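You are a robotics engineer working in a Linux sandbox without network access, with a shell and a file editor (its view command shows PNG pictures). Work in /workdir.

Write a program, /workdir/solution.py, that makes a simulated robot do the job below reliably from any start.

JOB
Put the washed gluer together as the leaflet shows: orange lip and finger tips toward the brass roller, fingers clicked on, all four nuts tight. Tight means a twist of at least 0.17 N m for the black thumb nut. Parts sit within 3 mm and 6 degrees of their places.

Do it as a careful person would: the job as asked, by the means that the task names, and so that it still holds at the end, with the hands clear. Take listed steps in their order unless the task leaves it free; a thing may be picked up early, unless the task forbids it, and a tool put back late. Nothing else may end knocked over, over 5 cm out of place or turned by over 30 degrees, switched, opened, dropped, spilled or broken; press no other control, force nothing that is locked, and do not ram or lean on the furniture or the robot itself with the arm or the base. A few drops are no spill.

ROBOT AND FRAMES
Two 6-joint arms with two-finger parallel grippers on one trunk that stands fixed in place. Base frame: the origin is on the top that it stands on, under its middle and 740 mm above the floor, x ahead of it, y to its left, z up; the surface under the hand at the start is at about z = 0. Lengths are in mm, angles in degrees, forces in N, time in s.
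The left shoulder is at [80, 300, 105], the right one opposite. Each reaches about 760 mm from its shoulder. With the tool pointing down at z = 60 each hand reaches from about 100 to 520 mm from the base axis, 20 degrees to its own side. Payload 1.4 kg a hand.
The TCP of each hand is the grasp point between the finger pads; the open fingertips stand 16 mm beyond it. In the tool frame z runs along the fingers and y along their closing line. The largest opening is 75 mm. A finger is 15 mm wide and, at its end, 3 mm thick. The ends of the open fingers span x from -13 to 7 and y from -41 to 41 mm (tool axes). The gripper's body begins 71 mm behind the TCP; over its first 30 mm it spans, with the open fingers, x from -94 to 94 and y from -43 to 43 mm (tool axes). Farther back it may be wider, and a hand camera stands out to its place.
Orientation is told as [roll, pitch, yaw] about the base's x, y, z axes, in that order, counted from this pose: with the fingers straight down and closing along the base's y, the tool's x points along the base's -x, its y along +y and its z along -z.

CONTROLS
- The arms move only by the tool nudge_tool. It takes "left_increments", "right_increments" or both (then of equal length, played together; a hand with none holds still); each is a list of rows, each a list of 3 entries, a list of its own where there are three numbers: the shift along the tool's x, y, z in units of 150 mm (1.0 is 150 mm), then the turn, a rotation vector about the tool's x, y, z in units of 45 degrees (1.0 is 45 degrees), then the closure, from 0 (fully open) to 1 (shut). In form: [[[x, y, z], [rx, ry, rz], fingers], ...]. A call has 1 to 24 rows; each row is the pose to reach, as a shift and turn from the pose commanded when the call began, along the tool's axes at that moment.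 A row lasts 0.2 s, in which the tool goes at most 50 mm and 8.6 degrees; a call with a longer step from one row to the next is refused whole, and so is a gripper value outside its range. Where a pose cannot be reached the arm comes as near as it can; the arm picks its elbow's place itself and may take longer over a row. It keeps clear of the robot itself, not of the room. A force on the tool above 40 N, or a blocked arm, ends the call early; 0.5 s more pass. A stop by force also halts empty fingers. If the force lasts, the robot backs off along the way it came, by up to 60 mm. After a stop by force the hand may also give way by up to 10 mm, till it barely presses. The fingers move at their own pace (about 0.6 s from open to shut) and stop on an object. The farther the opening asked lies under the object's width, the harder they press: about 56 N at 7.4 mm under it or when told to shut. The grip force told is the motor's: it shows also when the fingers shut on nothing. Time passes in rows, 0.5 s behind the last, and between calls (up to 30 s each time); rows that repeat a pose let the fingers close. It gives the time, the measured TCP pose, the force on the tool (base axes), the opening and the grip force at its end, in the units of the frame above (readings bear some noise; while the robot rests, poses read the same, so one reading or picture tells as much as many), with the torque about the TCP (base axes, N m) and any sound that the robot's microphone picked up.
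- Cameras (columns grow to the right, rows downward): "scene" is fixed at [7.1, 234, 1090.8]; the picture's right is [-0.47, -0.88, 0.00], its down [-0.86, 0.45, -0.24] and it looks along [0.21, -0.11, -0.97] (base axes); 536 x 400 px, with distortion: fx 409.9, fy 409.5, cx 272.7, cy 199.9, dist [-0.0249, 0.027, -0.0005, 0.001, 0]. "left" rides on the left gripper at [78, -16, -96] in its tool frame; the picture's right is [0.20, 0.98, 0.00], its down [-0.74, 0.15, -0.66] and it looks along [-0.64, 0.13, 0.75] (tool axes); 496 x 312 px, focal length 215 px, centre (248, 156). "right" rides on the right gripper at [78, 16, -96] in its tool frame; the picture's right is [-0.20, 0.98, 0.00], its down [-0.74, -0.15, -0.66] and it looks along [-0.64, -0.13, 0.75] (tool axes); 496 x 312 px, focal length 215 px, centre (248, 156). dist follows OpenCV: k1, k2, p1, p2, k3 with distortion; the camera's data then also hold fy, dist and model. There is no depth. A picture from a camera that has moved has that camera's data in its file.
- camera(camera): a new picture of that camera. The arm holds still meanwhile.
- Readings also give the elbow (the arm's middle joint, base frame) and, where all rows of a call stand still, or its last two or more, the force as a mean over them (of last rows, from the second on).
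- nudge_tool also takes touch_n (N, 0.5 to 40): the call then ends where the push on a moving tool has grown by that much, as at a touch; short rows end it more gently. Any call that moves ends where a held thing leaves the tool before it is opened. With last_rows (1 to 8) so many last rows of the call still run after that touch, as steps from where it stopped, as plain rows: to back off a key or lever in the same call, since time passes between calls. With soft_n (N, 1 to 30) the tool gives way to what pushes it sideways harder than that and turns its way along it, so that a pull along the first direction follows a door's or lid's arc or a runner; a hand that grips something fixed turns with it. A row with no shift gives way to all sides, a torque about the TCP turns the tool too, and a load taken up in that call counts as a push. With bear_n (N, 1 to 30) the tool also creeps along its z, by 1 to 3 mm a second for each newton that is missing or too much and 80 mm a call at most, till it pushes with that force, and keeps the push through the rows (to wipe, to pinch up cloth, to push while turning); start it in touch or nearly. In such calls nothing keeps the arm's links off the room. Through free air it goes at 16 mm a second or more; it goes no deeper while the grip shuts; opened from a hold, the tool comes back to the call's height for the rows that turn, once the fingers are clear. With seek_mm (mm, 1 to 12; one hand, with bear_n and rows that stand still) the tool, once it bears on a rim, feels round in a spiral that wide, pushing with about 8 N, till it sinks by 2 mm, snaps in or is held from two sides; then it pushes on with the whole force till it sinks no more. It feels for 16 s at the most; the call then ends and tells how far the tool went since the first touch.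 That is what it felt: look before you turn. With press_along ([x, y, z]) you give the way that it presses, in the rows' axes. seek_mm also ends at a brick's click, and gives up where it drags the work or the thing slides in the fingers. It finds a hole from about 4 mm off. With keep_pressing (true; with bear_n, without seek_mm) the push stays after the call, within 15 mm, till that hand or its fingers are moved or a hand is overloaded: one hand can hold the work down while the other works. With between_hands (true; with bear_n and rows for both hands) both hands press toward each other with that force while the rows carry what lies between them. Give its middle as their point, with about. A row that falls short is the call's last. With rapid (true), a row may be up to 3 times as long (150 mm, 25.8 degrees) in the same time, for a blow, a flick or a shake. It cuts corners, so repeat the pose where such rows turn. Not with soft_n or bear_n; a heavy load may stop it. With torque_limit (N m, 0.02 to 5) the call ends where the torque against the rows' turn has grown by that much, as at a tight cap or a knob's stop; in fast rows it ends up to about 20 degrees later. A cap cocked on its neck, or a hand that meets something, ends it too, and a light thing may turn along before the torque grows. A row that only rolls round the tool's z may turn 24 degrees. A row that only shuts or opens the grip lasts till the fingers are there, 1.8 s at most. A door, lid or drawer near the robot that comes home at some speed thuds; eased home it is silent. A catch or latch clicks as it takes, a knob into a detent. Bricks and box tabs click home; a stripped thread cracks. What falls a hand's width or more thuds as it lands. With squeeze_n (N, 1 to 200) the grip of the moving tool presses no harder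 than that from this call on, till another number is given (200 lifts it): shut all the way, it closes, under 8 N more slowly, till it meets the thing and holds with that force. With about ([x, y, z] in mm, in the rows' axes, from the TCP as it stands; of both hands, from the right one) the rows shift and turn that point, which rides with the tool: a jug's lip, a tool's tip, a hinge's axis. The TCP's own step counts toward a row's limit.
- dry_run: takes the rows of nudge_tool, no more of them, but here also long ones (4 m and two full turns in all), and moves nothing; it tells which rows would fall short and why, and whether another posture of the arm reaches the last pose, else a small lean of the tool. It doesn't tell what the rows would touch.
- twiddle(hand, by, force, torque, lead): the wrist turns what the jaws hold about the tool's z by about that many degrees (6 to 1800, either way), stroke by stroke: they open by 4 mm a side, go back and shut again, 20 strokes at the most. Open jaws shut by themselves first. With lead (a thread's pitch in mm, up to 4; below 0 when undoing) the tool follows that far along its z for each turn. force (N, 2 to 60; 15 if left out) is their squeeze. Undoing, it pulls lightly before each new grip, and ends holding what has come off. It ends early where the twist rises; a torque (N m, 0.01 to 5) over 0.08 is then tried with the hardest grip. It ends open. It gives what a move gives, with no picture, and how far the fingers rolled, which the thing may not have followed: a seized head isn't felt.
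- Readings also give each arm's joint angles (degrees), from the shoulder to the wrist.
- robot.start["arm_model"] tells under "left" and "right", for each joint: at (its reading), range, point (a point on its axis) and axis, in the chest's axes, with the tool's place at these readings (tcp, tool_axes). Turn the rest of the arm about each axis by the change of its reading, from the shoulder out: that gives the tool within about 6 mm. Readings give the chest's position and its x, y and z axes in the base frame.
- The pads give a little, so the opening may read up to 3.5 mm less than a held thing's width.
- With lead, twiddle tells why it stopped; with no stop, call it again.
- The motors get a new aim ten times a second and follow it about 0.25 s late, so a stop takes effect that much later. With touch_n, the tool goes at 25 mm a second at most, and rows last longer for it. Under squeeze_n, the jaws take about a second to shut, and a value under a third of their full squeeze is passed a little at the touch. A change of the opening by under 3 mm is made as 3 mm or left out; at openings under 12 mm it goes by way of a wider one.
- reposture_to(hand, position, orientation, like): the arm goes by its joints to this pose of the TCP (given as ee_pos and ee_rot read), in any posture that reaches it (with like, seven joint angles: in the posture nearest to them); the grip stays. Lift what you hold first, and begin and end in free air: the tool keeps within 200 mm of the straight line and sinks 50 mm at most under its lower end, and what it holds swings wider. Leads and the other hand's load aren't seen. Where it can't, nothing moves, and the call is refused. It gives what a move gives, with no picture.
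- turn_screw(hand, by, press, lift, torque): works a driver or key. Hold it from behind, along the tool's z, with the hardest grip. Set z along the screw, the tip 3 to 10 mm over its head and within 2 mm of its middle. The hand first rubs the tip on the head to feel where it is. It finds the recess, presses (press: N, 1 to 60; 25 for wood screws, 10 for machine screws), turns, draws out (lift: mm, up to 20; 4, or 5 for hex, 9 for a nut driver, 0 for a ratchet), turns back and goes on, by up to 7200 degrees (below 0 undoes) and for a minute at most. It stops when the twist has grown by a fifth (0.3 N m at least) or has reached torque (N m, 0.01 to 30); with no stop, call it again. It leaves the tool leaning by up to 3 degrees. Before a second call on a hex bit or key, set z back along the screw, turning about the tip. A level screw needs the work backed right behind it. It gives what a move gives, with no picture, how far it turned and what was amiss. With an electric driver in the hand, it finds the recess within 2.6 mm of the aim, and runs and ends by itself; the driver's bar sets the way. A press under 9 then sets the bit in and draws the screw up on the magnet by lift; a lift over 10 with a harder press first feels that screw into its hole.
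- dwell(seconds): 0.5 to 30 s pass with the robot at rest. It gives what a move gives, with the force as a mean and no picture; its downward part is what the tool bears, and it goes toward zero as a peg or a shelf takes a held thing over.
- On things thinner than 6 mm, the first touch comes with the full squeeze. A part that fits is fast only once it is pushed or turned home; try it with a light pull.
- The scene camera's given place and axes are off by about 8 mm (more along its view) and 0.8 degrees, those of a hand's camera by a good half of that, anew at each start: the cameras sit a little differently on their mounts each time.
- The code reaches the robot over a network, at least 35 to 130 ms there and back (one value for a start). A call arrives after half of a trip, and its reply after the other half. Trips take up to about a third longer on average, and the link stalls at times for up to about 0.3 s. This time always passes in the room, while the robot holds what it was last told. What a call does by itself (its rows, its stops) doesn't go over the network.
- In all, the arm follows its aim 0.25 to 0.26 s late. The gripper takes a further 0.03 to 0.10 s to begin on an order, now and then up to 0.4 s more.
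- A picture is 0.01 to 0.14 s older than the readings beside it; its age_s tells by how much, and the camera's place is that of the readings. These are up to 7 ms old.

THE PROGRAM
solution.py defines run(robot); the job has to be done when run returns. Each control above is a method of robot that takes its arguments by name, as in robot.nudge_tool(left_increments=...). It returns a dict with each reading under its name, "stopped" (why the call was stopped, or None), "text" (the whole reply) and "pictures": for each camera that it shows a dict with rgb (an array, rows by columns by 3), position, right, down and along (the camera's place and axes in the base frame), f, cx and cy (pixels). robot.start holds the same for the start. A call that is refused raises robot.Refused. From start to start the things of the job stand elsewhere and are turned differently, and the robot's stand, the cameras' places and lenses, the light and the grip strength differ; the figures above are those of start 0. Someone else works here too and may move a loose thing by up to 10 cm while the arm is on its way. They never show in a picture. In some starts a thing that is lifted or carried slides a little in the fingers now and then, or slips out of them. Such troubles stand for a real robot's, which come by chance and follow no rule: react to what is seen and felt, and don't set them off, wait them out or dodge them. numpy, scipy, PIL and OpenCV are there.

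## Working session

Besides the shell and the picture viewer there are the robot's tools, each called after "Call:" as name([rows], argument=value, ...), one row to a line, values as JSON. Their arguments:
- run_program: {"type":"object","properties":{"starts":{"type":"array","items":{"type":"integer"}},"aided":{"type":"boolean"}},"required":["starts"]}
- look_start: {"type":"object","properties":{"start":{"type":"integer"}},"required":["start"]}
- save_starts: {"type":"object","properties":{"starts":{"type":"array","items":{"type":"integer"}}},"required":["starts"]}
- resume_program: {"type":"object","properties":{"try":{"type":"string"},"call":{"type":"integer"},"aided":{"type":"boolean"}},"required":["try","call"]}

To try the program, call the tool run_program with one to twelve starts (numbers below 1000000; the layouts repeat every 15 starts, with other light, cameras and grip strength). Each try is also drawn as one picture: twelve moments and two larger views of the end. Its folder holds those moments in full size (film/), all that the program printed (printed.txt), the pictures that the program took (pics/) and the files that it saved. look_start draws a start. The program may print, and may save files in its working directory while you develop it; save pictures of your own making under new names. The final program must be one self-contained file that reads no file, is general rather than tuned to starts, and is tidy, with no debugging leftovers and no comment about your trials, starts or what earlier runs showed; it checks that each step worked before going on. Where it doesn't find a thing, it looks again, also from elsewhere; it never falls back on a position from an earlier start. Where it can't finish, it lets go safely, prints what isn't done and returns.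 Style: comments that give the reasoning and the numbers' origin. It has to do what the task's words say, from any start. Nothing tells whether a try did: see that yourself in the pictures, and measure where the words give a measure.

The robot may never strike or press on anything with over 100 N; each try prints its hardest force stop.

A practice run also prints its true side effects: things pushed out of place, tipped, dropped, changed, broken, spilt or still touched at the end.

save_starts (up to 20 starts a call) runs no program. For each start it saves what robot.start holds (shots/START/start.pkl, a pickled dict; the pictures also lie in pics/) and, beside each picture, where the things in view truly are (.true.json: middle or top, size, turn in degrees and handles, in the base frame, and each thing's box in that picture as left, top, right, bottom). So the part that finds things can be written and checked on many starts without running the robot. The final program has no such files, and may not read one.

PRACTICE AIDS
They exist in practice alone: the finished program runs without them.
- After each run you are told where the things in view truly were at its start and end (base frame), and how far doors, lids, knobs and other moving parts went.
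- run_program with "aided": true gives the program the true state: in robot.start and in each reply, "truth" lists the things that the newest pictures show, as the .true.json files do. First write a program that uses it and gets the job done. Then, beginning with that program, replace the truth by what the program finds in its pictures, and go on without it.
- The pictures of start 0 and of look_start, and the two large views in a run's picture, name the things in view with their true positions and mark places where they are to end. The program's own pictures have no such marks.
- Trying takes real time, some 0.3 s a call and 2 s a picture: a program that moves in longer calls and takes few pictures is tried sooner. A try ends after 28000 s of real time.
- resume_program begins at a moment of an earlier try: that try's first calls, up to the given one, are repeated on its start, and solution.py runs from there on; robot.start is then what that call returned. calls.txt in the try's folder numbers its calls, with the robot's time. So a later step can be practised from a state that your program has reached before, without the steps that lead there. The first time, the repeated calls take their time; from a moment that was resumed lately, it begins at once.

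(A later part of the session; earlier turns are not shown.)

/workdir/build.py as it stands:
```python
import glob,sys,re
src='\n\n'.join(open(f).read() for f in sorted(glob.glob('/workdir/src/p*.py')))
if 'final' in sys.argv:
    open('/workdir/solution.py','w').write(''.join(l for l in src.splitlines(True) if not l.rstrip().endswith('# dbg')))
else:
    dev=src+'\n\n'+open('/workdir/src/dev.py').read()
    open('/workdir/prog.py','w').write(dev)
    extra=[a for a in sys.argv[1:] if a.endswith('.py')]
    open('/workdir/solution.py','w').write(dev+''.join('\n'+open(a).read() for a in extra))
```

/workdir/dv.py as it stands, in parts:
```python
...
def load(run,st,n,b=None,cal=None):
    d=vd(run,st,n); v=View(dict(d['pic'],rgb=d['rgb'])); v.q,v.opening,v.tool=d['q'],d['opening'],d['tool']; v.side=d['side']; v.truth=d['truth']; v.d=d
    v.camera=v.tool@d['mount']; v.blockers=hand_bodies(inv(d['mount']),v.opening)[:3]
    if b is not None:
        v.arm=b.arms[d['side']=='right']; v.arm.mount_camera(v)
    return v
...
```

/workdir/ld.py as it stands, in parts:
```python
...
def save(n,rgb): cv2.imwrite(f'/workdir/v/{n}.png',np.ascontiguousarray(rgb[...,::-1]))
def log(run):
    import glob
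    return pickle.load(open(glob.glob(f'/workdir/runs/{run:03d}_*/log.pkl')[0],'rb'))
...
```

Call:
resume_program(try="032_start63", call=327)

```text
start 63: the program ran to its end; ended at 1350 s after 538 calls; force stops 0; side effects: none; picture: runs/034_start63/film.png
truly, at the start (base frame, mm): bronze bearing middle [162.0, 420.0, 15.0], turned -96.0 degrees; nylon bearing middle [225.0, -349.0, 16.0], turned -105.0 degrees; red cheek cap middle [363.0, 474.0, 5.0], turned -59.0 degrees; bronze bearing middle [223.0, 413.0, 15.0], turned -100.0 degrees; nylon bearing middle [484.0, -332.0, 16.0], turned -108.0 degrees; red cheek cap middle [225.0, -297.0, 5.0], turned -112.0 degrees; steel glue pan middle [214.0, 293.0, 12.0], turned -64.0 degrees; brass glue roller middle [324.0, 315.0, 25.0], turned -90.0 degrees; black rubber roller middle [396.0, 315.0, 25.0], turned -90.0 degrees; orange wiper bar middle [302.0, -186.0, 8.0], turned -89.0 degrees; peg bar middle [350.0, -175.0, 11.0], turned -88.0 degrees; steel feed plate middle [233.0, -170.0, 17.0], turned -93.0 degrees; black thumb nut middle [165.0, 55.0, 7.0], turned -77.0 degrees; black thumb nut middle [193.0, 138.0, 7.0], turned -116.0 degrees; black thumb nut middle [169.0, 10.0, 7.0], turned -85.0 degrees; black thumb nut middle [219.0, -48.0, 7.0], turned -110.0 degrees
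truly, at the end (base frame, mm): bronze bearing middle [355.0, -30.0, 41.0], turned -90.0 degrees; nylon bearing middle [225.0, -349.0, 16.0], turned -105.0 degrees; bronze bearing middle [355.0, 150.0, 41.0], turned -90.0 degrees; nylon bearing middle [484.0, -332.0, 16.0], turned -108.0 degrees; red cheek cap middle [225.0, -297.0, 5.0], turned -112.0 degrees; steel glue pan middle [355.0, 61.0, 26.0], turned 90.0 degrees; brass glue roller middle [354.0, 61.0, 46.0], turned 90.0 degrees; black rubber roller middle [396.0, 315.0, 25.0], turned -90.0 degrees; orange wiper bar middle [316.0, 60.0, 49.0], turned -90.0 degrees; peg bar middle [405.0, 60.0, 52.0], turned -90.0 degrees; steel feed plate middle [233.0, -170.0, 17.0], turned -93.0 degrees; black thumb nut middle [165.0, 55.0, 7.0], turned -77.0 degrees; black thumb nut middle [193.0, 138.0, 7.0], turned -116.0 degrees; black thumb nut middle [169.0, 10.0, 7.0], turned -85.0 degrees; black thumb nut middle [219.0, -48.0, 7.0], turned -110.0 degrees; brass stripper finger middle [392.0, 60.0, 64.0], turned -90.0 degrees
Setback with the brass finger: it does not sit in its place.
Setback with the brass finger: it does not sit in its place.
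The fingers do not click, so the peg bar is turned round.
clicked -43.5
Setback with the brass finger: it is out of reach.
clicked 0.0
clicked 43.5
```

```bash
cd /workdir && grep -v " go \| frame \| held \| pegs \|line up" runs/034_start63/notes.txt | cut -c1-170
```

```text
[327 p79] == brass finger ('right', (0, 0, 3), 0, 14) True seat  [392.    13.19  56.8    0.     0.    -0.68]
[334 p80]   lying 0.88 0.88 183 [ 3.02 -2.39 -0.22  0.01 -0.08 -0.19]
[336 p81]   lying 0.82 0.82 181 [-0.08 -1.    0.12 -0.02 -0.   -0.31]
[337 p81]   at grasp [-0.56 -0.18  1.25]
[338 p81]   closed 13.10 [-1.34 -0.27  0.78] 55.20
[339 p81]   lifted 0.00 13.10
[354 p85]   sink -0.5,0.9,5.9 -0.2,0.4,4.8 -0.1,0.1,4.4
[358 p85]   feel -1.9,1.2,5.3 1.6,-1.5,5.1 -2.7,0.8,5.4 -0.9,-1.1,4.9
[361 p85]   sink -1.2,-0.5,5.0 -1.4,-0.7,4.7 -1.4,-0.5,4.1
[374 p86]   sink 0.4,-0.3,6.0 0.4,0.0,5.2 0.1,0.1,4.7 -0.1,0.0,4.6
[378 p86]   feel -2.0,0.0,5.3 1.2,-1.7,5.0 -2.1,0.5,5.5 -0.2,-1.4,4.9
[381 p86]   sink -0.1,-0.8,5.1 -0.7,-0.4,4.8 -0.1,-1.4,4.2
[393 p88]   sink 0.9,0.3,1.4 1.2,0.5,0.7
[400 p88]   push 25.00 False
[409 p88]   released [0.07 0.28 1.38]
[423 p89]   push 31.00 False
[450 p90]   push 31.00 False
[461 p91]   fitted 0.81 183 0.39 -0.20 0.81
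[462 p92]   fitted 0.81 183 0.40 -0.23 0.81
[462 p92] TROUBLE it does not sit in its place
[462 p92] == brass finger ('left', (0, 0, 3), 0, 14) True seat  [392.    13.19  56.8    0.     0.    -0.68]
[468 p93]   fitted 0.87 171 0.15 0.01 0.87
[470 p94]   fitted 0.83 181 0.11 -0.35 0.83
[471 p94]   at grasp [-1.53  0.4  -1.45]
[472 p94]   closed 13.10 [-1.35  0.2  -1.23] 54.80
[474 p94]   lifted 0.16 13.00
[497 p99]   sink -0.1,-0.4,4.5 0.2,-0.5,1.7 0.2,-0.8,1.5 0.5,-0.1,1.2
[504 p99]   push 25.00 False
[513 p99]   released [ 0.18 -0.8   0.66]
[531 p100]   push 31.00 False
[557 p101]   push 31.00 False
[568 p102]   fitted 0.86 182 -0.10 -0.08 0.86
[569 p103]   fitted 0.86 182 -0.11 -0.23 0.86
[569 p103] TROUBLE it does not sit in its place
[572 p104] == brass finger ('left', (0, 0, 3), 0, 7) True seat  [392.    13.19  56.8    0.     0.    -0.68]
[576 p105]   fitted 0.85 182 -0.06 0.04 0.85
[582 p106]   fitted 0.93 181 0.12 -0.53 0.93
[583 p106]   at grasp [-0.69 -0.01 -1.11]
[584 p106]   closed 13.00 [-0.79 -0.51 -1.03] 55.30
[588 p106]   lifted -0.08 13.00
[595 p108]   down [-0.83  0.41  2.51]
[597 p108]   released [-0.    0.    0.09]
[598 p108] == peg bar ('left', (0, 0, 3), 90, 7) False rest  [200. 440.   0.   0.   0.  40.]
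[603 p109]   fitted 0.79 239 0.07 -0.01 0.79
[605 p110]   fitted 0.85 255 0.01 -0.19 0.85
[606 p110]   at grasp [-0.43  0.97 -1.88]
[607 p110]   closed 15.50 [ 0.65  0.77 -2.43] 55.10
[610 p110]   lifted 1.58 15.50
[619 p112]   down [0.56 0.31 3.96]
[621 p112]   released [-1.   -0.29  0.12]
[622 p112] == peg bar ('left', (0, 0, 3), 270, 7) True seat  [392.52  56.69  40.8    0.     0.    -0.68]
[627 p113]   lying 0.95 0.95 250 [ 0.36  0.42  0.12 -0.05 -0.02  1.13]
[630 p114]   lying 0.93 0.93 256 [ 0.41 -0.43 -0.05 -0.15  0.02  0.14]
[631 p114]   at grasp [-0.51 -0.33 -0.07]
[632 p114]   closed 15.30 [-0.3   0.06 -0.39] 54.60
[634 p114]   lifted 1.46 15.30
[642 p117]   way 1 0 4.00 16.64
[642 p117]   way -1 0 4.00 10.70
[653 p118]   end first 1.3,-4.3,16.2,-3.6,-0.3,-0.1 1.6,1.4,15.3,-3.7,-0.2,-0.1 0.9,0.6,12.2,-0.7,-0.4,-0.2 0.5,-0.8,12.0,-0.5,-0.0,-0.1
[655 p118]   sink 0.1,-0.8,5.6 0.5,-0.2,0.6
[657 p118]   released [0.1  0.49 0.21]
[659 p119]   fitted 0.86 205 0.56 0.26 0.86
[659 p119] == brass finger ('left', (0, 0, 3), 0, 7) True seat  [392.    13.19  56.8    0.     0.    -0.68]
[664 p120]   lying 0.97 0.97 183 [-0.05  0.01 -0.47  0.04 -0.02 -0.18]
[669 p121]   lying 0.85 0.85 181 [ 0.23  0.06  0.07  0.    0.01 -0.  ]
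[670 p121]   at grasp [-0.71  0.06 -0.83]
[671 p121]   closed 13.00 [-0.7  -0.14 -1.1 ] 54.80
[672 p121]   lifted 0.05 13.00
[690 p125]   sink 0.6,-0.8,1.2 0.7,-0.8,0.9
[692 p125]   push 10.00 True
[697 p125]   released [0.3  0.39 0.43]
[699 p126]   fitted 0.86 182 0.05 0.25 0.86
[699 p126] == brass finger ('right', (0, 0, 3), 0, 21) True seat  [392.52  56.69  56.8    0.     0.    -0.68]
[705 p127]   lying 0.86 0.86 183 [ 3.45 -1.83 -0.19  0.02 -0.    0.16]
[708 p128]   lying 0.79 0.79 181 [-1.11 -1.16  0.06  0.01 -0.05  0.18]
[709 p128]   at grasp [-1.   -0.76  1.62]
[710 p128]   closed 13.00 [-0.98 -0.57  1.06] 54.80
[712 p128]   lifted 0.12 13.00
[713 p129] TROUBLE it is out of reach
[722 p130]   down [-0.74 -0.39  3.06]
[724 p130]   released [-0.3   0.29  0.3 ]
[725 p130] == brass finger ('right', (0, 0, 3), 180, -14) False rest  [140. -40.   0.   0.   0. -80.]
[730 p131]   lying 0.86 0.86 174 [-2.64  0.87 -0.06 -0.03  0.07 -0.2 ]
[732 p132]   lying 0.80 0.80 171 [ 0.11 -0.93  0.11 -0.02 -0.    0.31]
[733 p132]   at grasp [-1.39 -0.2   0.56]
[734 p132]   closed 12.90 [-1.49 -0.39  0.59] 55.40
[736 p132]   lifted 0.09 12.90
[745 p134]   down [-0.23  0.53  2.04]
[747 p134]   released [ 0.09 -0.2   0.4 ]
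[748 p134] == brass finger ('left', (0, 0, 3), 0, 7) True seat  [392.52  56.69  56.8    0.     0.    -0.68]
[755 p135]   lying 0.95 0.95 183 [ 2.18 -1.89 -0.42  0.03 -0.03 -0.66]
[761 p136]   lying 0.90 0.90 181 [ 0.71  0.57 -0.18 -0.01  0.01  0.36]
[762 p136]   at grasp [0.13 0.35 1.68]
[763 p136]   closed 12.90 [-0.15  0.46  1.19] 54.50
[764 p136]   lifted 0.09 12.90
[781 p140]   sink 0.6,-0.6,1.0
[788 p140]   push 25.00 True
[797 p140]   released [-0.09  0.3  -0.27]
[799 p141]   fitted 0.86 182 0.07 0.12 0.85
[799 p141] == brass finger ('right', (0, 0, 3), 180, -7) False rest  [140. -40.   0.   0.   0. -80.]
[805 p142]   lying 0.94 0.94 172 [ 0.42 -1.03 -0.08  0.04  0.05  0.09]
[807 p143]   lying 0.88 0.88 169 [-2.59  0.51 -0.09 -0.03 -0.01  0.01]
[808 p143]   at grasp [-1.01  0.5   2.01]
[809 p143]   closed 13.10 [-1.11  0.13  2.29] 55.00
[810 p143]   lifted 0.02 13.00
[817 p145]   down [-0.45 -0.36  1.86]
[819 p145]   released [-0.02 -0.29  0.44]
[820 p145] == brass finger ('left', (0, 0, 3), 0, 7) True seat  [393.04 100.19  56.8    0.     0.    -0.68]
[827 p146]   lying 0.93 0.93 183 [ 3.65 -2.21 -0.3   0.05 -0.03 -0.14]
[830 p147]   lying 0.93 0.93 181 [ 0.46  1.02 -0.28 -0.03  0.01  0.32]
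[831 p147]   at grasp [-1.08  0.24  0.82]
[832 p147]   closed 12.90 [-0.21 -0.07  0.72] 55.00
[833 p147]   lifted 0.01 12.90
[847 p151]   sink -0.3,-0.6,2.0 0.1,0.1,0.6
[853 p151]   push 22.00 True
[861 p151]   released [0.4  0.88 0.3 ]
[863 p152]   fitted 0.83 172 0.55 -0.88 0.83
[865 p152] cpu 58.49 real 935.17 clock 1350.00
```

```bash
cd /workdir && python3 build.py
```

```text
(no output)
```

Call:
run_program(starts=[93,66,67,68,69,72])

```text
start 93: the program ran to its end; ended at 2692 s after 1563 calls; force stops 0; side effects: none; picture: runs/035_start93/film.png
truly, at the start (base frame, mm): bronze bearing middle [162.0, 420.0, 15.0], turned -96.0 degrees; nylon bearing middle [225.0, -349.0, 16.0], turned -105.0 degrees; red cheek cap middle [363.0, 474.0, 5.0], turned -59.0 degrees; bronze bearing middle [223.0, 413.0, 15.0], turned -100.0 degrees; nylon bearing middle [484.0, -332.0, 16.0], turned -108.0 degrees; red cheek cap middle [225.0, -297.0, 5.0], turned -112.0 degrees; steel glue pan middle [214.0, 293.0, 12.0], turned -64.0 degrees; brass glue roller middle [324.0, 315.0, 25.0], turned -90.0 degrees; black rubber roller middle [396.0, 315.0, 25.0], turned -90.0 degrees; orange wiper bar middle [302.0, -186.0, 8.0], turned -89.0 degrees; peg bar middle [350.0, -175.0, 11.0], turned -88.0 degrees; steel feed plate middle [233.0, -170.0, 17.0], turned -93.0 degrees; black thumb nut middle [165.0, 55.0, 7.0], turned -77.0 degrees; black thumb nut middle [193.0, 138.0, 7.0], turned -116.0 degrees; black thumb nut middle [169.0, 10.0, 7.0], turned -85.0 degrees; black thumb nut middle [219.0, -48.0, 7.0], turned -110.0 degrees
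truly, at the end (base frame, mm): bronze bearing middle [355.0, -30.0, 41.0], turned -90.0 degrees; nylon bearing middle [355.0, -30.0, 72.0], turned -90.0 degrees; red cheek cap middle [355.0, 150.0, 95.0], turned -90.0 degrees; red cheek cap middle [354.0, -31.0, 95.0], turned -90.0 degrees; steel glue pan middle [355.0, 60.0, 26.0], turned -90.0 degrees; brass glue roller middle [354.0, 59.0, 46.0], turned -90.0 degrees; black rubber roller middle [355.0, 60.0, 80.0], turned -90.0 degrees; orange wiper bar middle [315.0, 60.0, 49.0], turned -90.0 degrees; peg bar middle [405.0, 60.0, 52.0], turned -90.0 degrees; steel feed plate middle [289.0, 60.0, 70.0], turned -90.0 degrees; black thumb nut middle [383.0, 150.0, 106.0], turned -11.0 degrees; black thumb nut middle [327.0, -30.0, 106.0], turned -130.0 degrees; black thumb nut middle [327.0, 150.0, 106.0], turned -8.0 degrees; black thumb nut middle [383.0, -30.0, 106.0], turned 142.0 degrees; brass stripper finger middle [392.0, 60.0, 64.0], turned -90.0 degrees; brass stripper finger middle [392.0, 16.0, 64.0], turned -90.0 degrees
Setback with the bronze bearing: it is not where it was.
Setback with the bronze bearing: stopped in row 5 (left hand): the held thing left the tool.
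The gluer is put together.

start 66: the program ran to its end; ended at 2596 s after 1783 calls; force stops 0; side effects: none; picture: runs/035_start66/film.png
truly, at the start (base frame, mm): bronze bearing middle [227.0, 400.0, 15.0], turned -100.0 degrees; red cheek cap middle [428.0, 461.0, 5.0], turned -113.0 degrees; bronze bearing middle [128.0, 450.0, 15.0], turned -110.0 degrees; nylon bearing middle [478.0, -227.0, 16.0], turned -64.0 degrees; red cheek cap middle [337.0, -398.0, 5.0], turned -76.0 degrees; steel glue pan middle [178.0, 269.0, 12.0], turned -94.0 degrees; brass glue roller middle [324.0, 315.0, 25.0], turned -90.0 degrees; black rubber roller middle [396.0, 315.0, 25.0], turned -90.0 degrees; orange wiper bar middle [277.0, -195.0, 8.0], turned -95.0 degrees; peg bar middle [352.0, -207.0, 11.0], turned -84.0 degrees; steel feed plate middle [98.0, -108.0, 7.0], turned -93.0 degrees; black thumb nut middle [258.0, 235.0, 7.0], turned -98.0 degrees; black thumb nut middle [167.0, 3.0, 7.0], turned -84.0 degrees; black thumb nut middle [222.0, 107.0, 7.0], turned -93.0 degrees; black thumb nut middle [146.0, 58.0, 7.0], turned -80.0 degrees; brass stripper finger middle [475.0, -103.0, 7.0], turned -14.0 degrees
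truly, at the end (base frame, mm): bronze bearing middle [355.0, 150.0, 41.0], turned -90.0 degrees; nylon bearing middle [235.0, -351.0, 16.0], turned -98.0 degrees; red cheek cap middle [428.0, 461.0, 5.0], turned -113.0 degrees; bronze bearing middle [355.0, -30.0, 41.0], turned -90.0 degrees; nylon bearing middle [478.0, -227.0, 16.0], turned -64.0 degrees; red cheek cap middle [337.0, -398.0, 5.0], turned -76.0 degrees; steel glue pan middle [355.0, 61.0, 26.0], turned -90.0 degrees; brass glue roller middle [355.0, 61.0, 46.0], turned -90.0 degrees; black rubber roller middle [396.0, 315.0, 25.0], turned -90.0 degrees; orange wiper bar middle [315.0, 59.0, 49.0], turned -90.0 degrees; peg bar middle [352.0, -207.0, 11.0], turned -84.0 degrees; steel feed plate middle [98.0, -108.0, 7.0], turned -93.0 degrees; black thumb nut middle [258.0, 235.0, 7.0], turned -98.0 degrees; black thumb nut middle [167.0, 3.0, 7.0], turned -84.0 degrees; black thumb nut middle [222.0, 107.0, 7.0], turned -93.0 degrees; black thumb nut middle [146.0, 58.0, 7.0], turned -80.0 degrees
Setback with the peg bar: it is not where it was.
Setback with the peg bar: there is no way to take it there.
Setback with the peg bar: there is no way to take it there.
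Setback with the peg bar: there is no way to take it there.
Setback with the peg bar: there is no way to take it there.
Setback with the peg bar: there is no way to take it there.
Setback with the peg bar: there is no way to take it there.
Setback with the peg bar: there is no way to take it there.
Setback with the peg bar: there is no way to take it there.
Setback with the peg bar: there is no way to take it there.
Setback with the peg bar: there is no way to take it there.
Setback with the peg bar: there is no way to take it there.
Setback with the peg bar: there is no way to take it there.
Setback with the peg bar: there is no way to take it there.
Setback with the peg bar: there is no way to take it there.
Setback with the peg bar: there is no way to take it there.
Setback with the peg bar: there is no way to take it there.
Setback with the peg bar: there is no way to take it there.
Setback with the peg bar: there is no way to take it there.
Setback with the peg bar: there is no way to take it there.
Setback with the peg bar: there is no way to take it there.
Setback with the peg bar: there is no way to take it there.
Setback with the peg bar: there is no way to take it there.
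Setback with the peg bar: there is no way to take it there.
Stopped (peg bar: there is no way to take it there). Not done: peg bar, brass finger, brass finger, brass finger, nylon bearing, nylon bearing, black roller, red cap, red cap, thumb nut, thumb nut, thumb nut, thumb nut, feed plate

start 67: the program ran to its end; ended at 2713 s after 1618 calls; force stops 0; side effects: none; picture: runs/035_start67/film.png
truly, at the start (base frame, mm): nylon bearing middle [237.0, -306.0, 16.0], turned -100.0 degrees; red cheek cap middle [394.0, 479.0, 5.0], turned -65.0 degrees; bronze bearing middle [276.0, 508.0, 15.0], turned -115.0 degrees; nylon bearing middle [429.0, -314.0, 16.0], turned -125.0 degrees; red cheek cap middle [370.0, -378.0, 5.0], turned -79.0 degrees; steel glue pan middle [202.0, 272.0, 12.0], turned -81.0 degrees; brass glue roller middle [324.0, 315.0, 25.0], turned -90.0 degrees; black rubber roller middle [396.0, 315.0, 25.0], turned -90.0 degrees; orange wiper bar middle [276.0, -173.0, 8.0], turned -91.0 degrees; peg bar middle [338.0, -185.0, 11.0], turned -99.0 degrees; steel feed plate middle [155.0, -182.0, 7.0], turned -79.0 degrees; black thumb nut middle [216.0, 164.0, 7.0], turned -84.0 degrees; black thumb nut middle [177.0, 90.0, 7.0], turned -103.0 degrees; black thumb nut middle [221.0, 79.0, 7.0], turned -87.0 degrees; black thumb nut middle [159.0, -22.0, 7.0], turned -78.0 degrees; brass stripper finger middle [415.0, -112.0, 7.0], turned 9.0 degrees
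truly, at the end (base frame, mm): red cheek cap middle [354.0, 150.0, 95.0], turned -90.0 degrees; bronze bearing middle [355.0, -30.0, 41.0], turned -90.0 degrees; nylon bearing middle [355.0, -30.0, 72.0], turned -90.0 degrees; red cheek cap middle [354.0, -31.0, 95.0], turned -90.0 degrees; steel glue pan middle [355.0, 61.0, 26.0], turned -90.0 degrees; brass glue roller middle [354.0, 59.0, 46.0], turned -90.0 degrees; black rubber roller middle [355.0, 61.0, 80.0], turned -90.0 degrees; orange wiper bar middle [315.0, 60.0, 49.0], turned -90.0 degrees; peg bar middle [405.0, 59.0, 52.0], turned -90.0 degrees; steel feed plate middle [289.0, 60.0, 70.0], turned -90.0 degrees; black thumb nut middle [327.0, -30.0, 106.0], turned -140.0 degrees; black thumb nut middle [327.0, 150.0, 106.0], turned -69.0 degrees; black thumb nut middle [383.0, 150.0, 106.0], turned -51.0 degrees; black thumb nut middle [383.0, -30.0, 106.0], turned -136.0 degrees; brass stripper finger middle [392.0, 60.0, 64.0], turned -91.0 degrees; brass stripper finger middle [392.0, 103.0, 64.0], turned -90.0 degrees
Setback with the brass finger: it is not where it was.
Setback with the thumb nut: it is not where it was.
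The gluer is put together.

start 68: the program ran to its end; ended at 2568 s after 1537 calls; force stops 0; side effects: none; picture: runs/035_start68/film.png
truly, at the start (base frame, mm): bronze bearing middle [184.0, 416.0, 15.0], turned -67.0 degrees; nylon bearing middle [279.0, -364.0, 16.0], turned -104.0 degrees; red cheek cap middle [304.0, 494.0, 5.0], turned -105.0 degrees; nylon bearing middle [425.0, -308.0, 16.0], turned -92.0 degrees; red cheek cap middle [161.0, -344.0, 5.0], turned -122.0 degrees; steel glue pan middle [203.0, 287.0, 12.0], turned -87.0 degrees; brass glue roller middle [324.0, 315.0, 25.0], turned -90.0 degrees; black rubber roller middle [396.0, 315.0, 25.0], turned -90.0 degrees; orange wiper bar middle [295.0, -178.0, 8.0], turned -100.0 degrees; peg bar middle [366.0, -205.0, 11.0], turned -97.0 degrees; steel feed plate middle [158.0, -146.0, 7.0], turned -81.0 degrees; black thumb nut middle [208.0, 167.0, 7.0], turned -63.0 degrees; black thumb nut middle [195.0, 87.0, 7.0], turned -122.0 degrees; black thumb nut middle [219.0, 38.0, 7.0], turned -89.0 degrees; black thumb nut middle [146.0, 61.0, 7.0], turned -84.0 degrees; brass stripper finger middle [439.0, -110.0, 7.0], turned 20.0 degrees
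truly, at the end (base frame, mm): bronze bearing middle [355.0, -30.0, 41.0], turned -90.0 degrees; red cheek cap middle [354.0, 150.0, 95.0], turned -91.0 degrees; nylon bearing middle [355.0, -30.0, 72.0], turned -90.0 degrees; red cheek cap middle [355.0, -30.0, 95.0], turned -90.0 degrees; steel glue pan middle [355.0, 61.0, 26.0], turned -90.0 degrees; brass glue roller middle [355.0, 61.0, 46.0], turned -90.0 degrees; black rubber roller middle [355.0, 60.0, 80.0], turned -90.0 degrees; orange wiper bar middle [316.0, 60.0, 49.0], turned -90.0 degrees; peg bar middle [405.0, 59.0, 52.0], turned -90.0 degrees; steel feed plate middle [289.0, 60.0, 70.0], turned -90.0 degrees; black thumb nut middle [327.0, -30.0, 106.0], turned -119.0 degrees; black thumb nut middle [327.0, 150.0, 106.0], turned -147.0 degrees; black thumb nut middle [383.0, -30.0, 106.0], turned -148.0 degrees; black thumb nut middle [383.0, 150.0, 106.0], turned -4.0 degrees; brass stripper finger middle [393.0, 60.0, 64.0], turned -90.0 degrees; brass stripper finger middle [392.0, 16.0, 64.0], turned -90.0 degrees
Setback with the bronze bearing: it is not where it was.
The gluer is put together.

start 69: the program ran to its end; ended at 2408 s after 1429 calls; force stops 0; side effects: none; picture: runs/035_start69/film.png
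truly, at the start (base frame, mm): bronze bearing middle [145.0, 412.0, 15.0], turned -74.0 degrees; nylon bearing middle [267.0, -333.0, 16.0], turned -80.0 degrees; red cheek cap middle [429.0, 490.0, 5.0], turned -76.0 degrees; bronze bearing middle [222.0, 430.0, 15.0], turned -88.0 degrees; nylon bearing middle [396.0, -264.0, 16.0], turned -101.0 degrees; red cheek cap middle [192.0, -362.0, 5.0], turned -122.0 degrees; steel glue pan middle [203.0, 287.0, 12.0], turned -98.0 degrees; brass glue roller middle [324.0, 315.0, 25.0], turned -90.0 degrees; black rubber roller middle [396.0, 315.0, 25.0], turned -90.0 degrees; orange wiper bar middle [291.0, -188.0, 8.0], turned -95.0 degrees; peg bar middle [348.0, -185.0, 11.0], turned -89.0 degrees; steel feed plate middle [165.0, -184.0, 7.0], turned -87.0 degrees; black thumb nut middle [148.0, 90.0, 7.0], turned -87.0 degrees; black thumb nut middle [226.0, 155.0, 7.0], turned -94.0 degrees; black thumb nut middle [191.0, 21.0, 7.0], turned -85.0 degrees; black thumb nut middle [214.0, -33.0, 7.0], turned -79.0 degrees
truly, at the end (base frame, mm): bronze bearing middle [355.0, -30.0, 41.0], turned -90.0 degrees; red cheek cap middle [355.0, 150.0, 95.0], turned -90.0 degrees; nylon bearing middle [355.0, -30.0, 72.0], turned -90.0 degrees; red cheek cap middle [354.0, -31.0, 95.0], turned -90.0 degrees; steel glue pan middle [356.0, 61.0, 26.0], turned -90.0 degrees; brass glue roller middle [355.0, 59.0, 46.0], turned -90.0 degrees; black rubber roller middle [354.0, 59.0, 80.0], turned -90.0 degrees; orange wiper bar middle [316.0, 60.0, 49.0], turned -90.0 degrees; peg bar middle [405.0, 60.0, 52.0], turned -90.0 degrees; steel feed plate middle [289.0, 60.0, 70.0], turned -90.0 degrees; black thumb nut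 middle [383.0, 150.0, 106.0], turned -53.0 degrees; black thumb nut middle [327.0, -30.0, 106.0], turned -152.0 degrees; black thumb nut middle [327.0, 150.0, 106.0], turned -52.0 degrees; black thumb nut middle [383.0, -30.0, 106.0], turned -141.0 degrees; brass stripper finger middle [393.0, 104.0, 64.0], turned -90.0 degrees; brass stripper finger middle [392.0, 16.0, 64.0], turned -90.0 degrees
The gluer is put together.

start 72: the program ran to its end; ended at 2599 s after 1524 calls; force stops 0; side effects: none; picture: runs/035_start72/film.png
truly, at the start (base frame, mm): bronze bearing middle [153.0, 417.0, 15.0], turned -62.0 degrees; nylon bearing middle [288.0, -325.0, 16.0], turned -75.0 degrees; red cheek cap middle [316.0, 490.0, 5.0], turned -80.0 degrees; bronze bearing middle [231.0, 488.0, 15.0], turned -79.0 degrees; nylon bearing middle [537.0, -261.0, 16.0], turned -99.0 degrees; red cheek cap middle [170.0, -327.0, 5.0], turned -110.0 degrees; steel glue pan middle [207.0, 294.0, 12.0], turned -90.0 degrees; brass glue roller middle [324.0, 315.0, 25.0], turned -90.0 degrees; black rubber roller middle [396.0, 315.0, 25.0], turned -90.0 degrees; orange wiper bar middle [295.0, -189.0, 8.0], turned -85.0 degrees; peg bar middle [448.0, -201.0, 11.0], turned -87.0 degrees; steel feed plate middle [161.0, -142.0, 7.0], turned -86.0 degrees; black thumb nut middle [148.0, 105.0, 7.0], turned -70.0 degrees; black thumb nut middle [211.0, 127.0, 7.0], turned -80.0 degrees; black thumb nut middle [187.0, 27.0, 7.0], turned -112.0 degrees; black thumb nut middle [225.0, -85.0, 7.0], turned -77.0 degrees
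truly, at the end (base frame, mm): bronze bearing middle [355.0, -30.0, 41.0], turned -90.0 degrees; red cheek cap middle [354.0, 151.0, 95.0], turned -90.0 degrees; nylon bearing middle [355.0, -30.0, 72.0], turned -90.0 degrees; red cheek cap middle [354.0, -31.0, 95.0], turned -90.0 degrees; steel glue pan middle [355.0, 61.0, 26.0], turned -90.0 degrees; brass glue roller middle [355.0, 59.0, 46.0], turned -90.0 degrees; black rubber roller middle [355.0, 60.0, 80.0], turned -90.0 degrees; orange wiper bar middle [315.0, 59.0, 49.0], turned -90.0 degrees; peg bar middle [405.0, 60.0, 52.0], turned -90.0 degrees; steel feed plate middle [289.0, 60.0, 70.0], turned -90.0 degrees; black thumb nut middle [327.0, -30.0, 106.0], turned -36.0 degrees; black thumb nut middle [383.0, 150.0, 106.0], turned -43.0 degrees; black thumb nut middle [327.0, 150.0, 106.0], turned -74.0 degrees; black thumb nut middle [383.0, -30.0, 106.0], turned -130.0 degrees; brass stripper finger middle [392.0, 104.0, 64.0], turned -90.0 degrees; brass stripper finger middle [392.0, 16.0, 64.0], turned -90.0 degrees
Setback with the glue pan: it is not where it was.
The gluer is put together.
```

```bash
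cd /workdir; grep -n "stock\|== \|TROUBLE\|lying\|side\|step" runs/035_start66/notes.txt | cut -c1-200 | awk 'NR<=14 || /peg bar/ || NR>38' | head -70
```

```text
76:[115 p37] stock glue pan 0.99@152,270,-1,-2/0
77:[115 p37] stock brass roller 0.82@298,322,24,1/0
78:[115 p37] stock black roller 0.72@370,329,25,2/0
79:[115 p37] stock wiper bar 0.69@255,-190,-0,-3/0
80:[115 p37] stock feed plate 0.42@334,323,10,1/0
81:[115 p37] stock peg bar 0.41@350,318,-0,1/0
82:[115 p37] stock strip 0.41@338,348,0,0/0
83:[115 p37] stock red cap 0.97@400,468,-0,159/0 0.68@331,-391,-0,16/0
84:[115 p37] stock bronze bearing 0.93@199,402,-0,-9/0 0.73@99,444,-0,169/0 0.46@336,585,0,96/0
85:[115 p37] stock nylon bearing 0.45@327,393,0,1/0 0.33@339,260,-0,1/0 0.11@159,10,-0,138/0
86:[115 p37] stock brass finger 0.69@108,476,0,-86/0 0.67@406,-214,-0,63/0 0.67@464,-81,-0,77/0 0.63@389,-119,-0,105/0
87:[115 p37] stock thumb nut 0.98@235,238,0,-0/0 0.96@203,110,0,-0/0 0.94@128,60,0,0/0 0.58@151,3,-0,0/0 0.30@61,211,-0,-0/0
88:[115 p37] step 19 clock 121.20
89:[115 p37] == glue pan ('left', (37, 19, 15), 270, 0) True seat  [336.49  66.24  14.1    0.     0.     1.53]
228:[304 p79] stock peg bar 0.85@338,-199,0,7/0
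229:[304 p79] stock peg bar 0.85@338,-199,0,7/0
230:[304 p79] == peg bar ('right', (0, -20, 3), 90, 21) True seat  [386.47  67.57  40.8    0.     0.     1.53]
231:[310 p80]   lying 0.90 0.27 271 [ 5.72  0.11 -0.36  0.11  0.09  0.61]
232:[310 p80] TROUBLE it is not where it was
233:[325 p85] stock peg bar
234:[325 p85] stock peg bar
235:[372 p99] stock peg bar 0.35(0, 90)@292,299,0,1/0
236:[372 p99] stock peg bar 0.35@296,340,6,3/40 0.24(0, 90)@355,325,24,-177/18
237:[372 p99] TROUBLE there is no way to take it there
239:[390 p105] stock peg bar
240:[390 p105] stock peg bar
241:[437 p119] stock peg bar 0.35@287,343,-0,1/0 0.29(0, 90)@353,319,0,-173/0
242:[437 p119] stock peg bar 0.37@348,324,8,4/30 0.35@287,343,-0,1/0
243:[437 p119] TROUBLE there is no way to take it there
244:[453 p124] stock peg bar
245:[453 p124] stock peg bar
246:[500 p138] stock peg bar 0.37(0, 90)@290,303,-0,-179/0
247:[500 p138] stock peg bar 0.40@343,325,10,4/39 0.37(0, 90)@290,303,-0,-179/0
248:[500 p138] TROUBLE there is no way to take it there
250:[518 p144] stock peg bar
251:[518 p144] stock peg bar
252:[565 p158] stock peg bar 0.38(0, 90)@350,318,0,-177/0 0.35(0, 90)@291,304,-0,1/0
253:[565 p158] stock peg bar 0.39(0, 90)@297,317,4,-179/28 0.38(0, 90)@350,318,0,-177/0
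254:[565 p158] TROUBLE there is no way to take it there
255:[581 p163] stock peg bar
256:[581 p163] stock peg bar
257:[628 p177] stock peg bar 0.37(0, 90)@290,317,0,-179/0
258:[628 p177] stock peg bar 0.40@346,326,11,7/29 0.39(0, 90)@297,316,8,-176/30
259:[628 p177] TROUBLE there is no way to take it there
261:[646 p183] stock peg bar
262:[646 p183] stock peg bar
263:[693 p197] stock peg bar 0.35(0, 90)@292,306,-0,-179/0
264:[693 p197] stock peg bar 0.39(0, 90)@297,317,5,-177/30 0.37@343,326,9,6/37
265:[693 p197] TROUBLE there is no way to take it there
266:[709 p202] stock peg bar
267:[709 p202] stock peg bar
268:[756 p216] stock peg bar 0.40(0, 90)@290,301,0,-179/0 0.33(0, 90)@349,318,-0,-177/0
269:[756 p216] stock peg bar 0.46(0, 90)@297,305,7,-180/31 0.42@343,324,9,7/39
270:[756 p216] TROUBLE there is no way to take it there
272:[774 p222] stock peg bar
273:[774 p222] stock peg bar
274:[821 p236] stock peg bar 0.35(0, 90)@291,314,-0,-180/0
275:[821 p236] stock peg bar 0.44(0, 90)@299,322,5,-179/40 0.40@339,328,16,7/39
276:[821 p236] TROUBLE there is no way to take it there
277:[837 p241] stock peg bar
278:[837 p241] stock peg bar
279:[884 p255] stock peg bar 0.35(0, 90)@290,317,0,-178/0
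280:[884 p255] stock peg bar 0.43@342,331,11,6/40 0.38(0, 90)@297,317,5,-179/31
281:[884 p255] TROUBLE there is no way to take it there
283:[902 p261] stock peg bar
284:[902 p261] stock peg bar
285:[949 p275] stock peg bar 0.34(0, 90)@291,317,-0,-179/0 0.33(0, 90)@352,318,0,-175/0
286:[949 p275] stock peg bar 0.35(0, 90)@297,334,9,-179/32 0.33(0, 90)@352,318,0,-175/0
287:[949 p275] TROUBLE there is no way to take it there
288:[965 p280] stock peg bar
```

View /workdir/runs/035_start66/film.png

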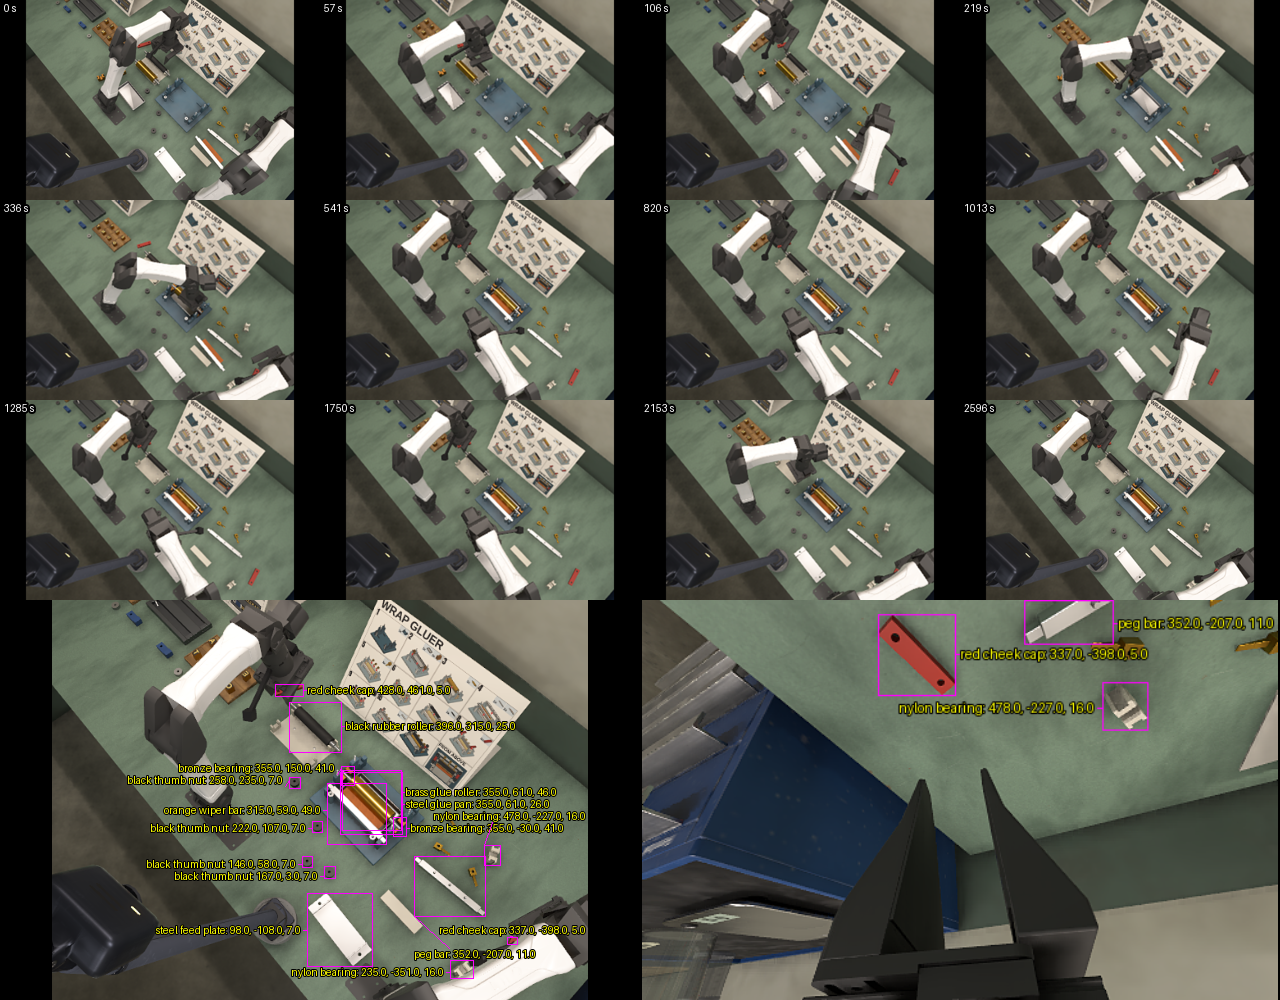

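```bash
cd /workdir && export OMP_NUM_THREADS=1 OPENBLAS_NUM_THREADS=1 && cat > t69.py <<'E'
from dv import *
T=[]
for n in (2,12,22,25,30,32,33,80,82):
    v=load(35,66,n); 
    logs = np.log(cv2.GaussianBlur(v.rgb.astype(np.float32), (0, 0), 0.8) + 3)
    colour = np.dstack([logs[..., 0] - logs[..., 1], logs[..., 2] - logs[..., 1], logs[..., 1]])
    m=(colour[..., 0] < -0.06) & (colour[..., 1] < -0.04) & (colour[..., 2] > 3.8)
    print(n,v.side,m.mean(),np.median(colour[m],axis=0), (colour-v.colour)[0,0])
    im=v.rgb.copy(); T.append(np.ascontiguousarray(im[::-1,::-1])); 
save('a',tiles(T,3))
E
python3 t69.py
```

```text
2 left 0.3470197477253929 [-0.1  -0.18  4.71] [-0.1  -0.18  4.71]
12 left 0.45413306451612906 [-0.09 -0.18  4.84] [-0.09 -0.18  4.84]
22 right 0.002823873035566584 [-0.08 -0.07  4.22] [-0.08 -0.07  4.22]
25 right 0.001460401157981803 [-0.08 -0.07  3.93] [-0.08 -0.07  3.93]
30 right 0.0016542597187758478 [-0.07 -0.06  4.29] [-0.07 -0.06  4.29]
32 right 0.00014216294458229943 [-0.08 -0.06  4.23] [-0.08 -0.06  4.23]
33 right 0.0004781844499586435 [-0.08 -0.09  3.92] [-0.08 -0.09  3.92]
80 right 0.00016801075268817206 [-0.08 -0.05  3.89] [-0.08 -0.05  3.89]
82 right 0.002197063688999173 [-0.08 -0.07  4.09] [-0.08 -0.07  4.09]
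```

View /workdir/v/a.png

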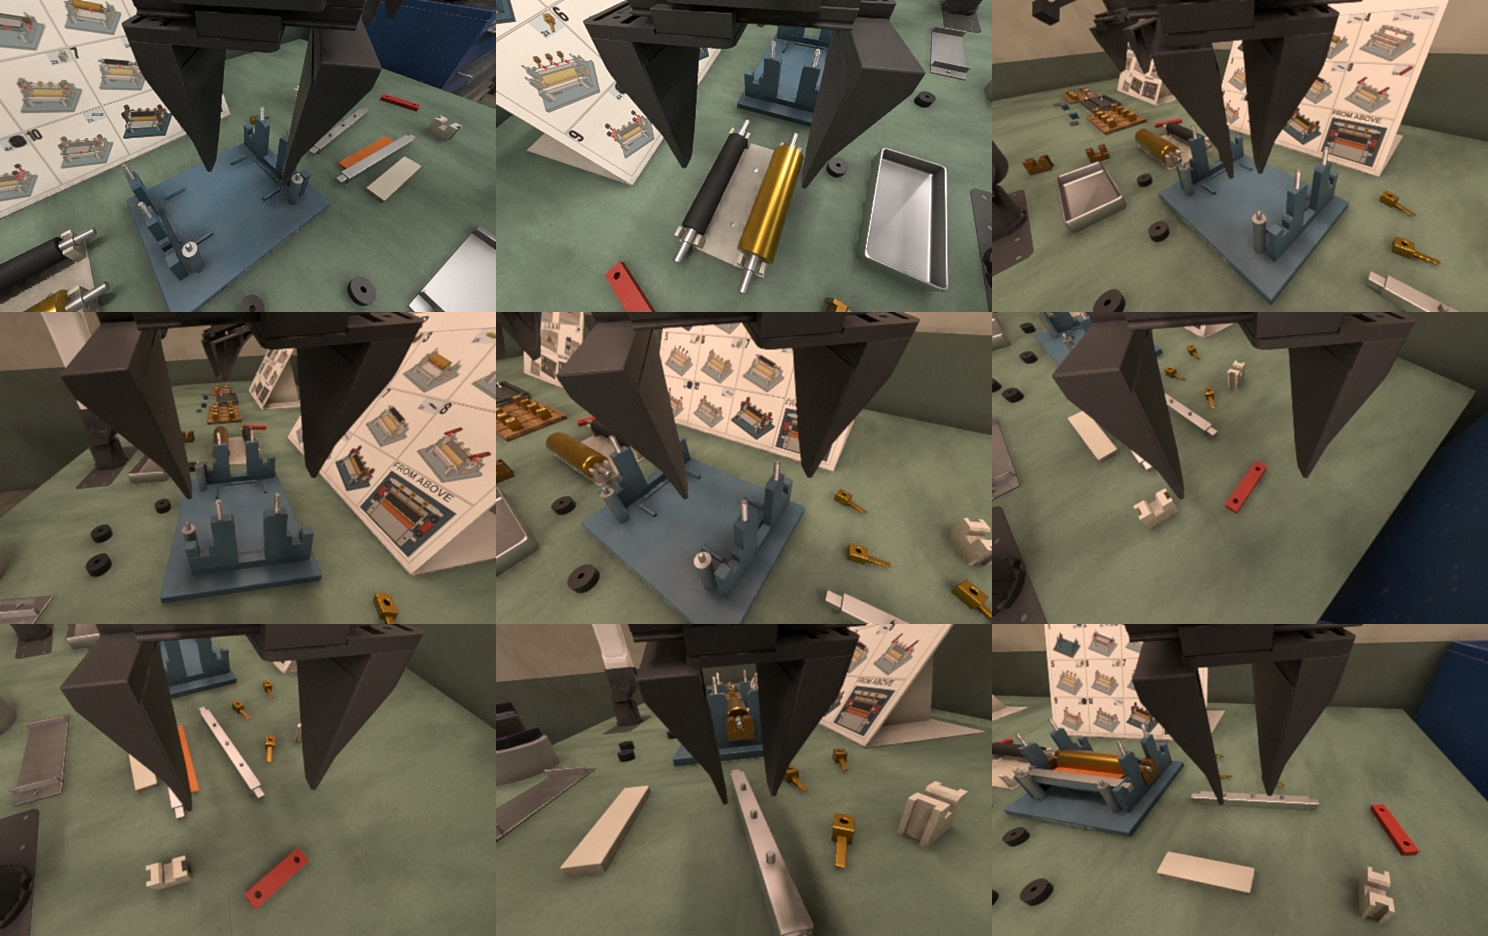

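Call:
save_starts(starts=[5000,5001,5002,5003,5004,5005,5006,5007,5008,5009,5010,5011,5012,5013,5014,5015,5016,5017,5018,5019])

```text
shots/5000: start.pkl, pics/000_scene.true.json, pics/000_right.true.json, pics/000_left.true.json
shots/5001: start.pkl, pics/000_scene.true.json, pics/000_right.true.json, pics/000_left.true.json
shots/5002: start.pkl, pics/000_scene.true.json, pics/000_right.true.json, pics/000_left.true.json
shots/5003: start.pkl, pics/000_scene.true.json, pics/000_right.true.json, pics/000_left.true.json
shots/5004: start.pkl, pics/000_scene.true.json, pics/000_right.true.json, pics/000_left.true.json
shots/5005: start.pkl, pics/000_scene.true.json, pics/000_right.true.json, pics/000_left.true.json
shots/5006: start.pkl, pics/000_scene.true.json, pics/000_right.true.json, pics/000_left.true.json
shots/5007: start.pkl, pics/000_scene.true.json, pics/000_right.true.json, pics/000_left.true.json
shots/5008: start.pkl, pics/000_scene.true.json, pics/000_right.true.json, pics/000_left.true.json
shots/5009: start.pkl, pics/000_scene.true.json, pics/000_right.true.json, pics/000_left.true.json
shots/5010: start.pkl, pics/000_scene.true.json, pics/000_right.true.json, pics/000_left.true.json
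shots/5011: start.pkl, pics/000_scene.true.json, pics/000_right.true.json, pics/000_left.true.json
shots/5012: start.pkl, pics/000_scene.true.json, pics/000_right.true.json, pics/000_left.true.json
shots/5013: start.pkl, pics/000_scene.true.json, pics/000_right.true.json, pics/000_left.true.json
shots/5014: start.pkl, pics/000_scene.true.json, pics/000_right.true.json, pics/000_left.true.json
shots/5015: start.pkl, pics/000_scene.true.json, pics/000_right.true.json, pics/000_left.true.json
shots/5016: start.pkl, pics/000_scene.true.json, pics/000_right.true.json, pics/000_left.true.json
shots/5017: start.pkl, pics/000_scene.true.json, pics/000_right.true.json, pics/000_left.true.json
shots/5018: start.pkl, pics/000_scene.true.json, pics/000_right.true.json, pics/000_left.true.json
shots/5019: start.pkl, pics/000_scene.true.json, pics/000_right.true.json, pics/000_left.true.json
```

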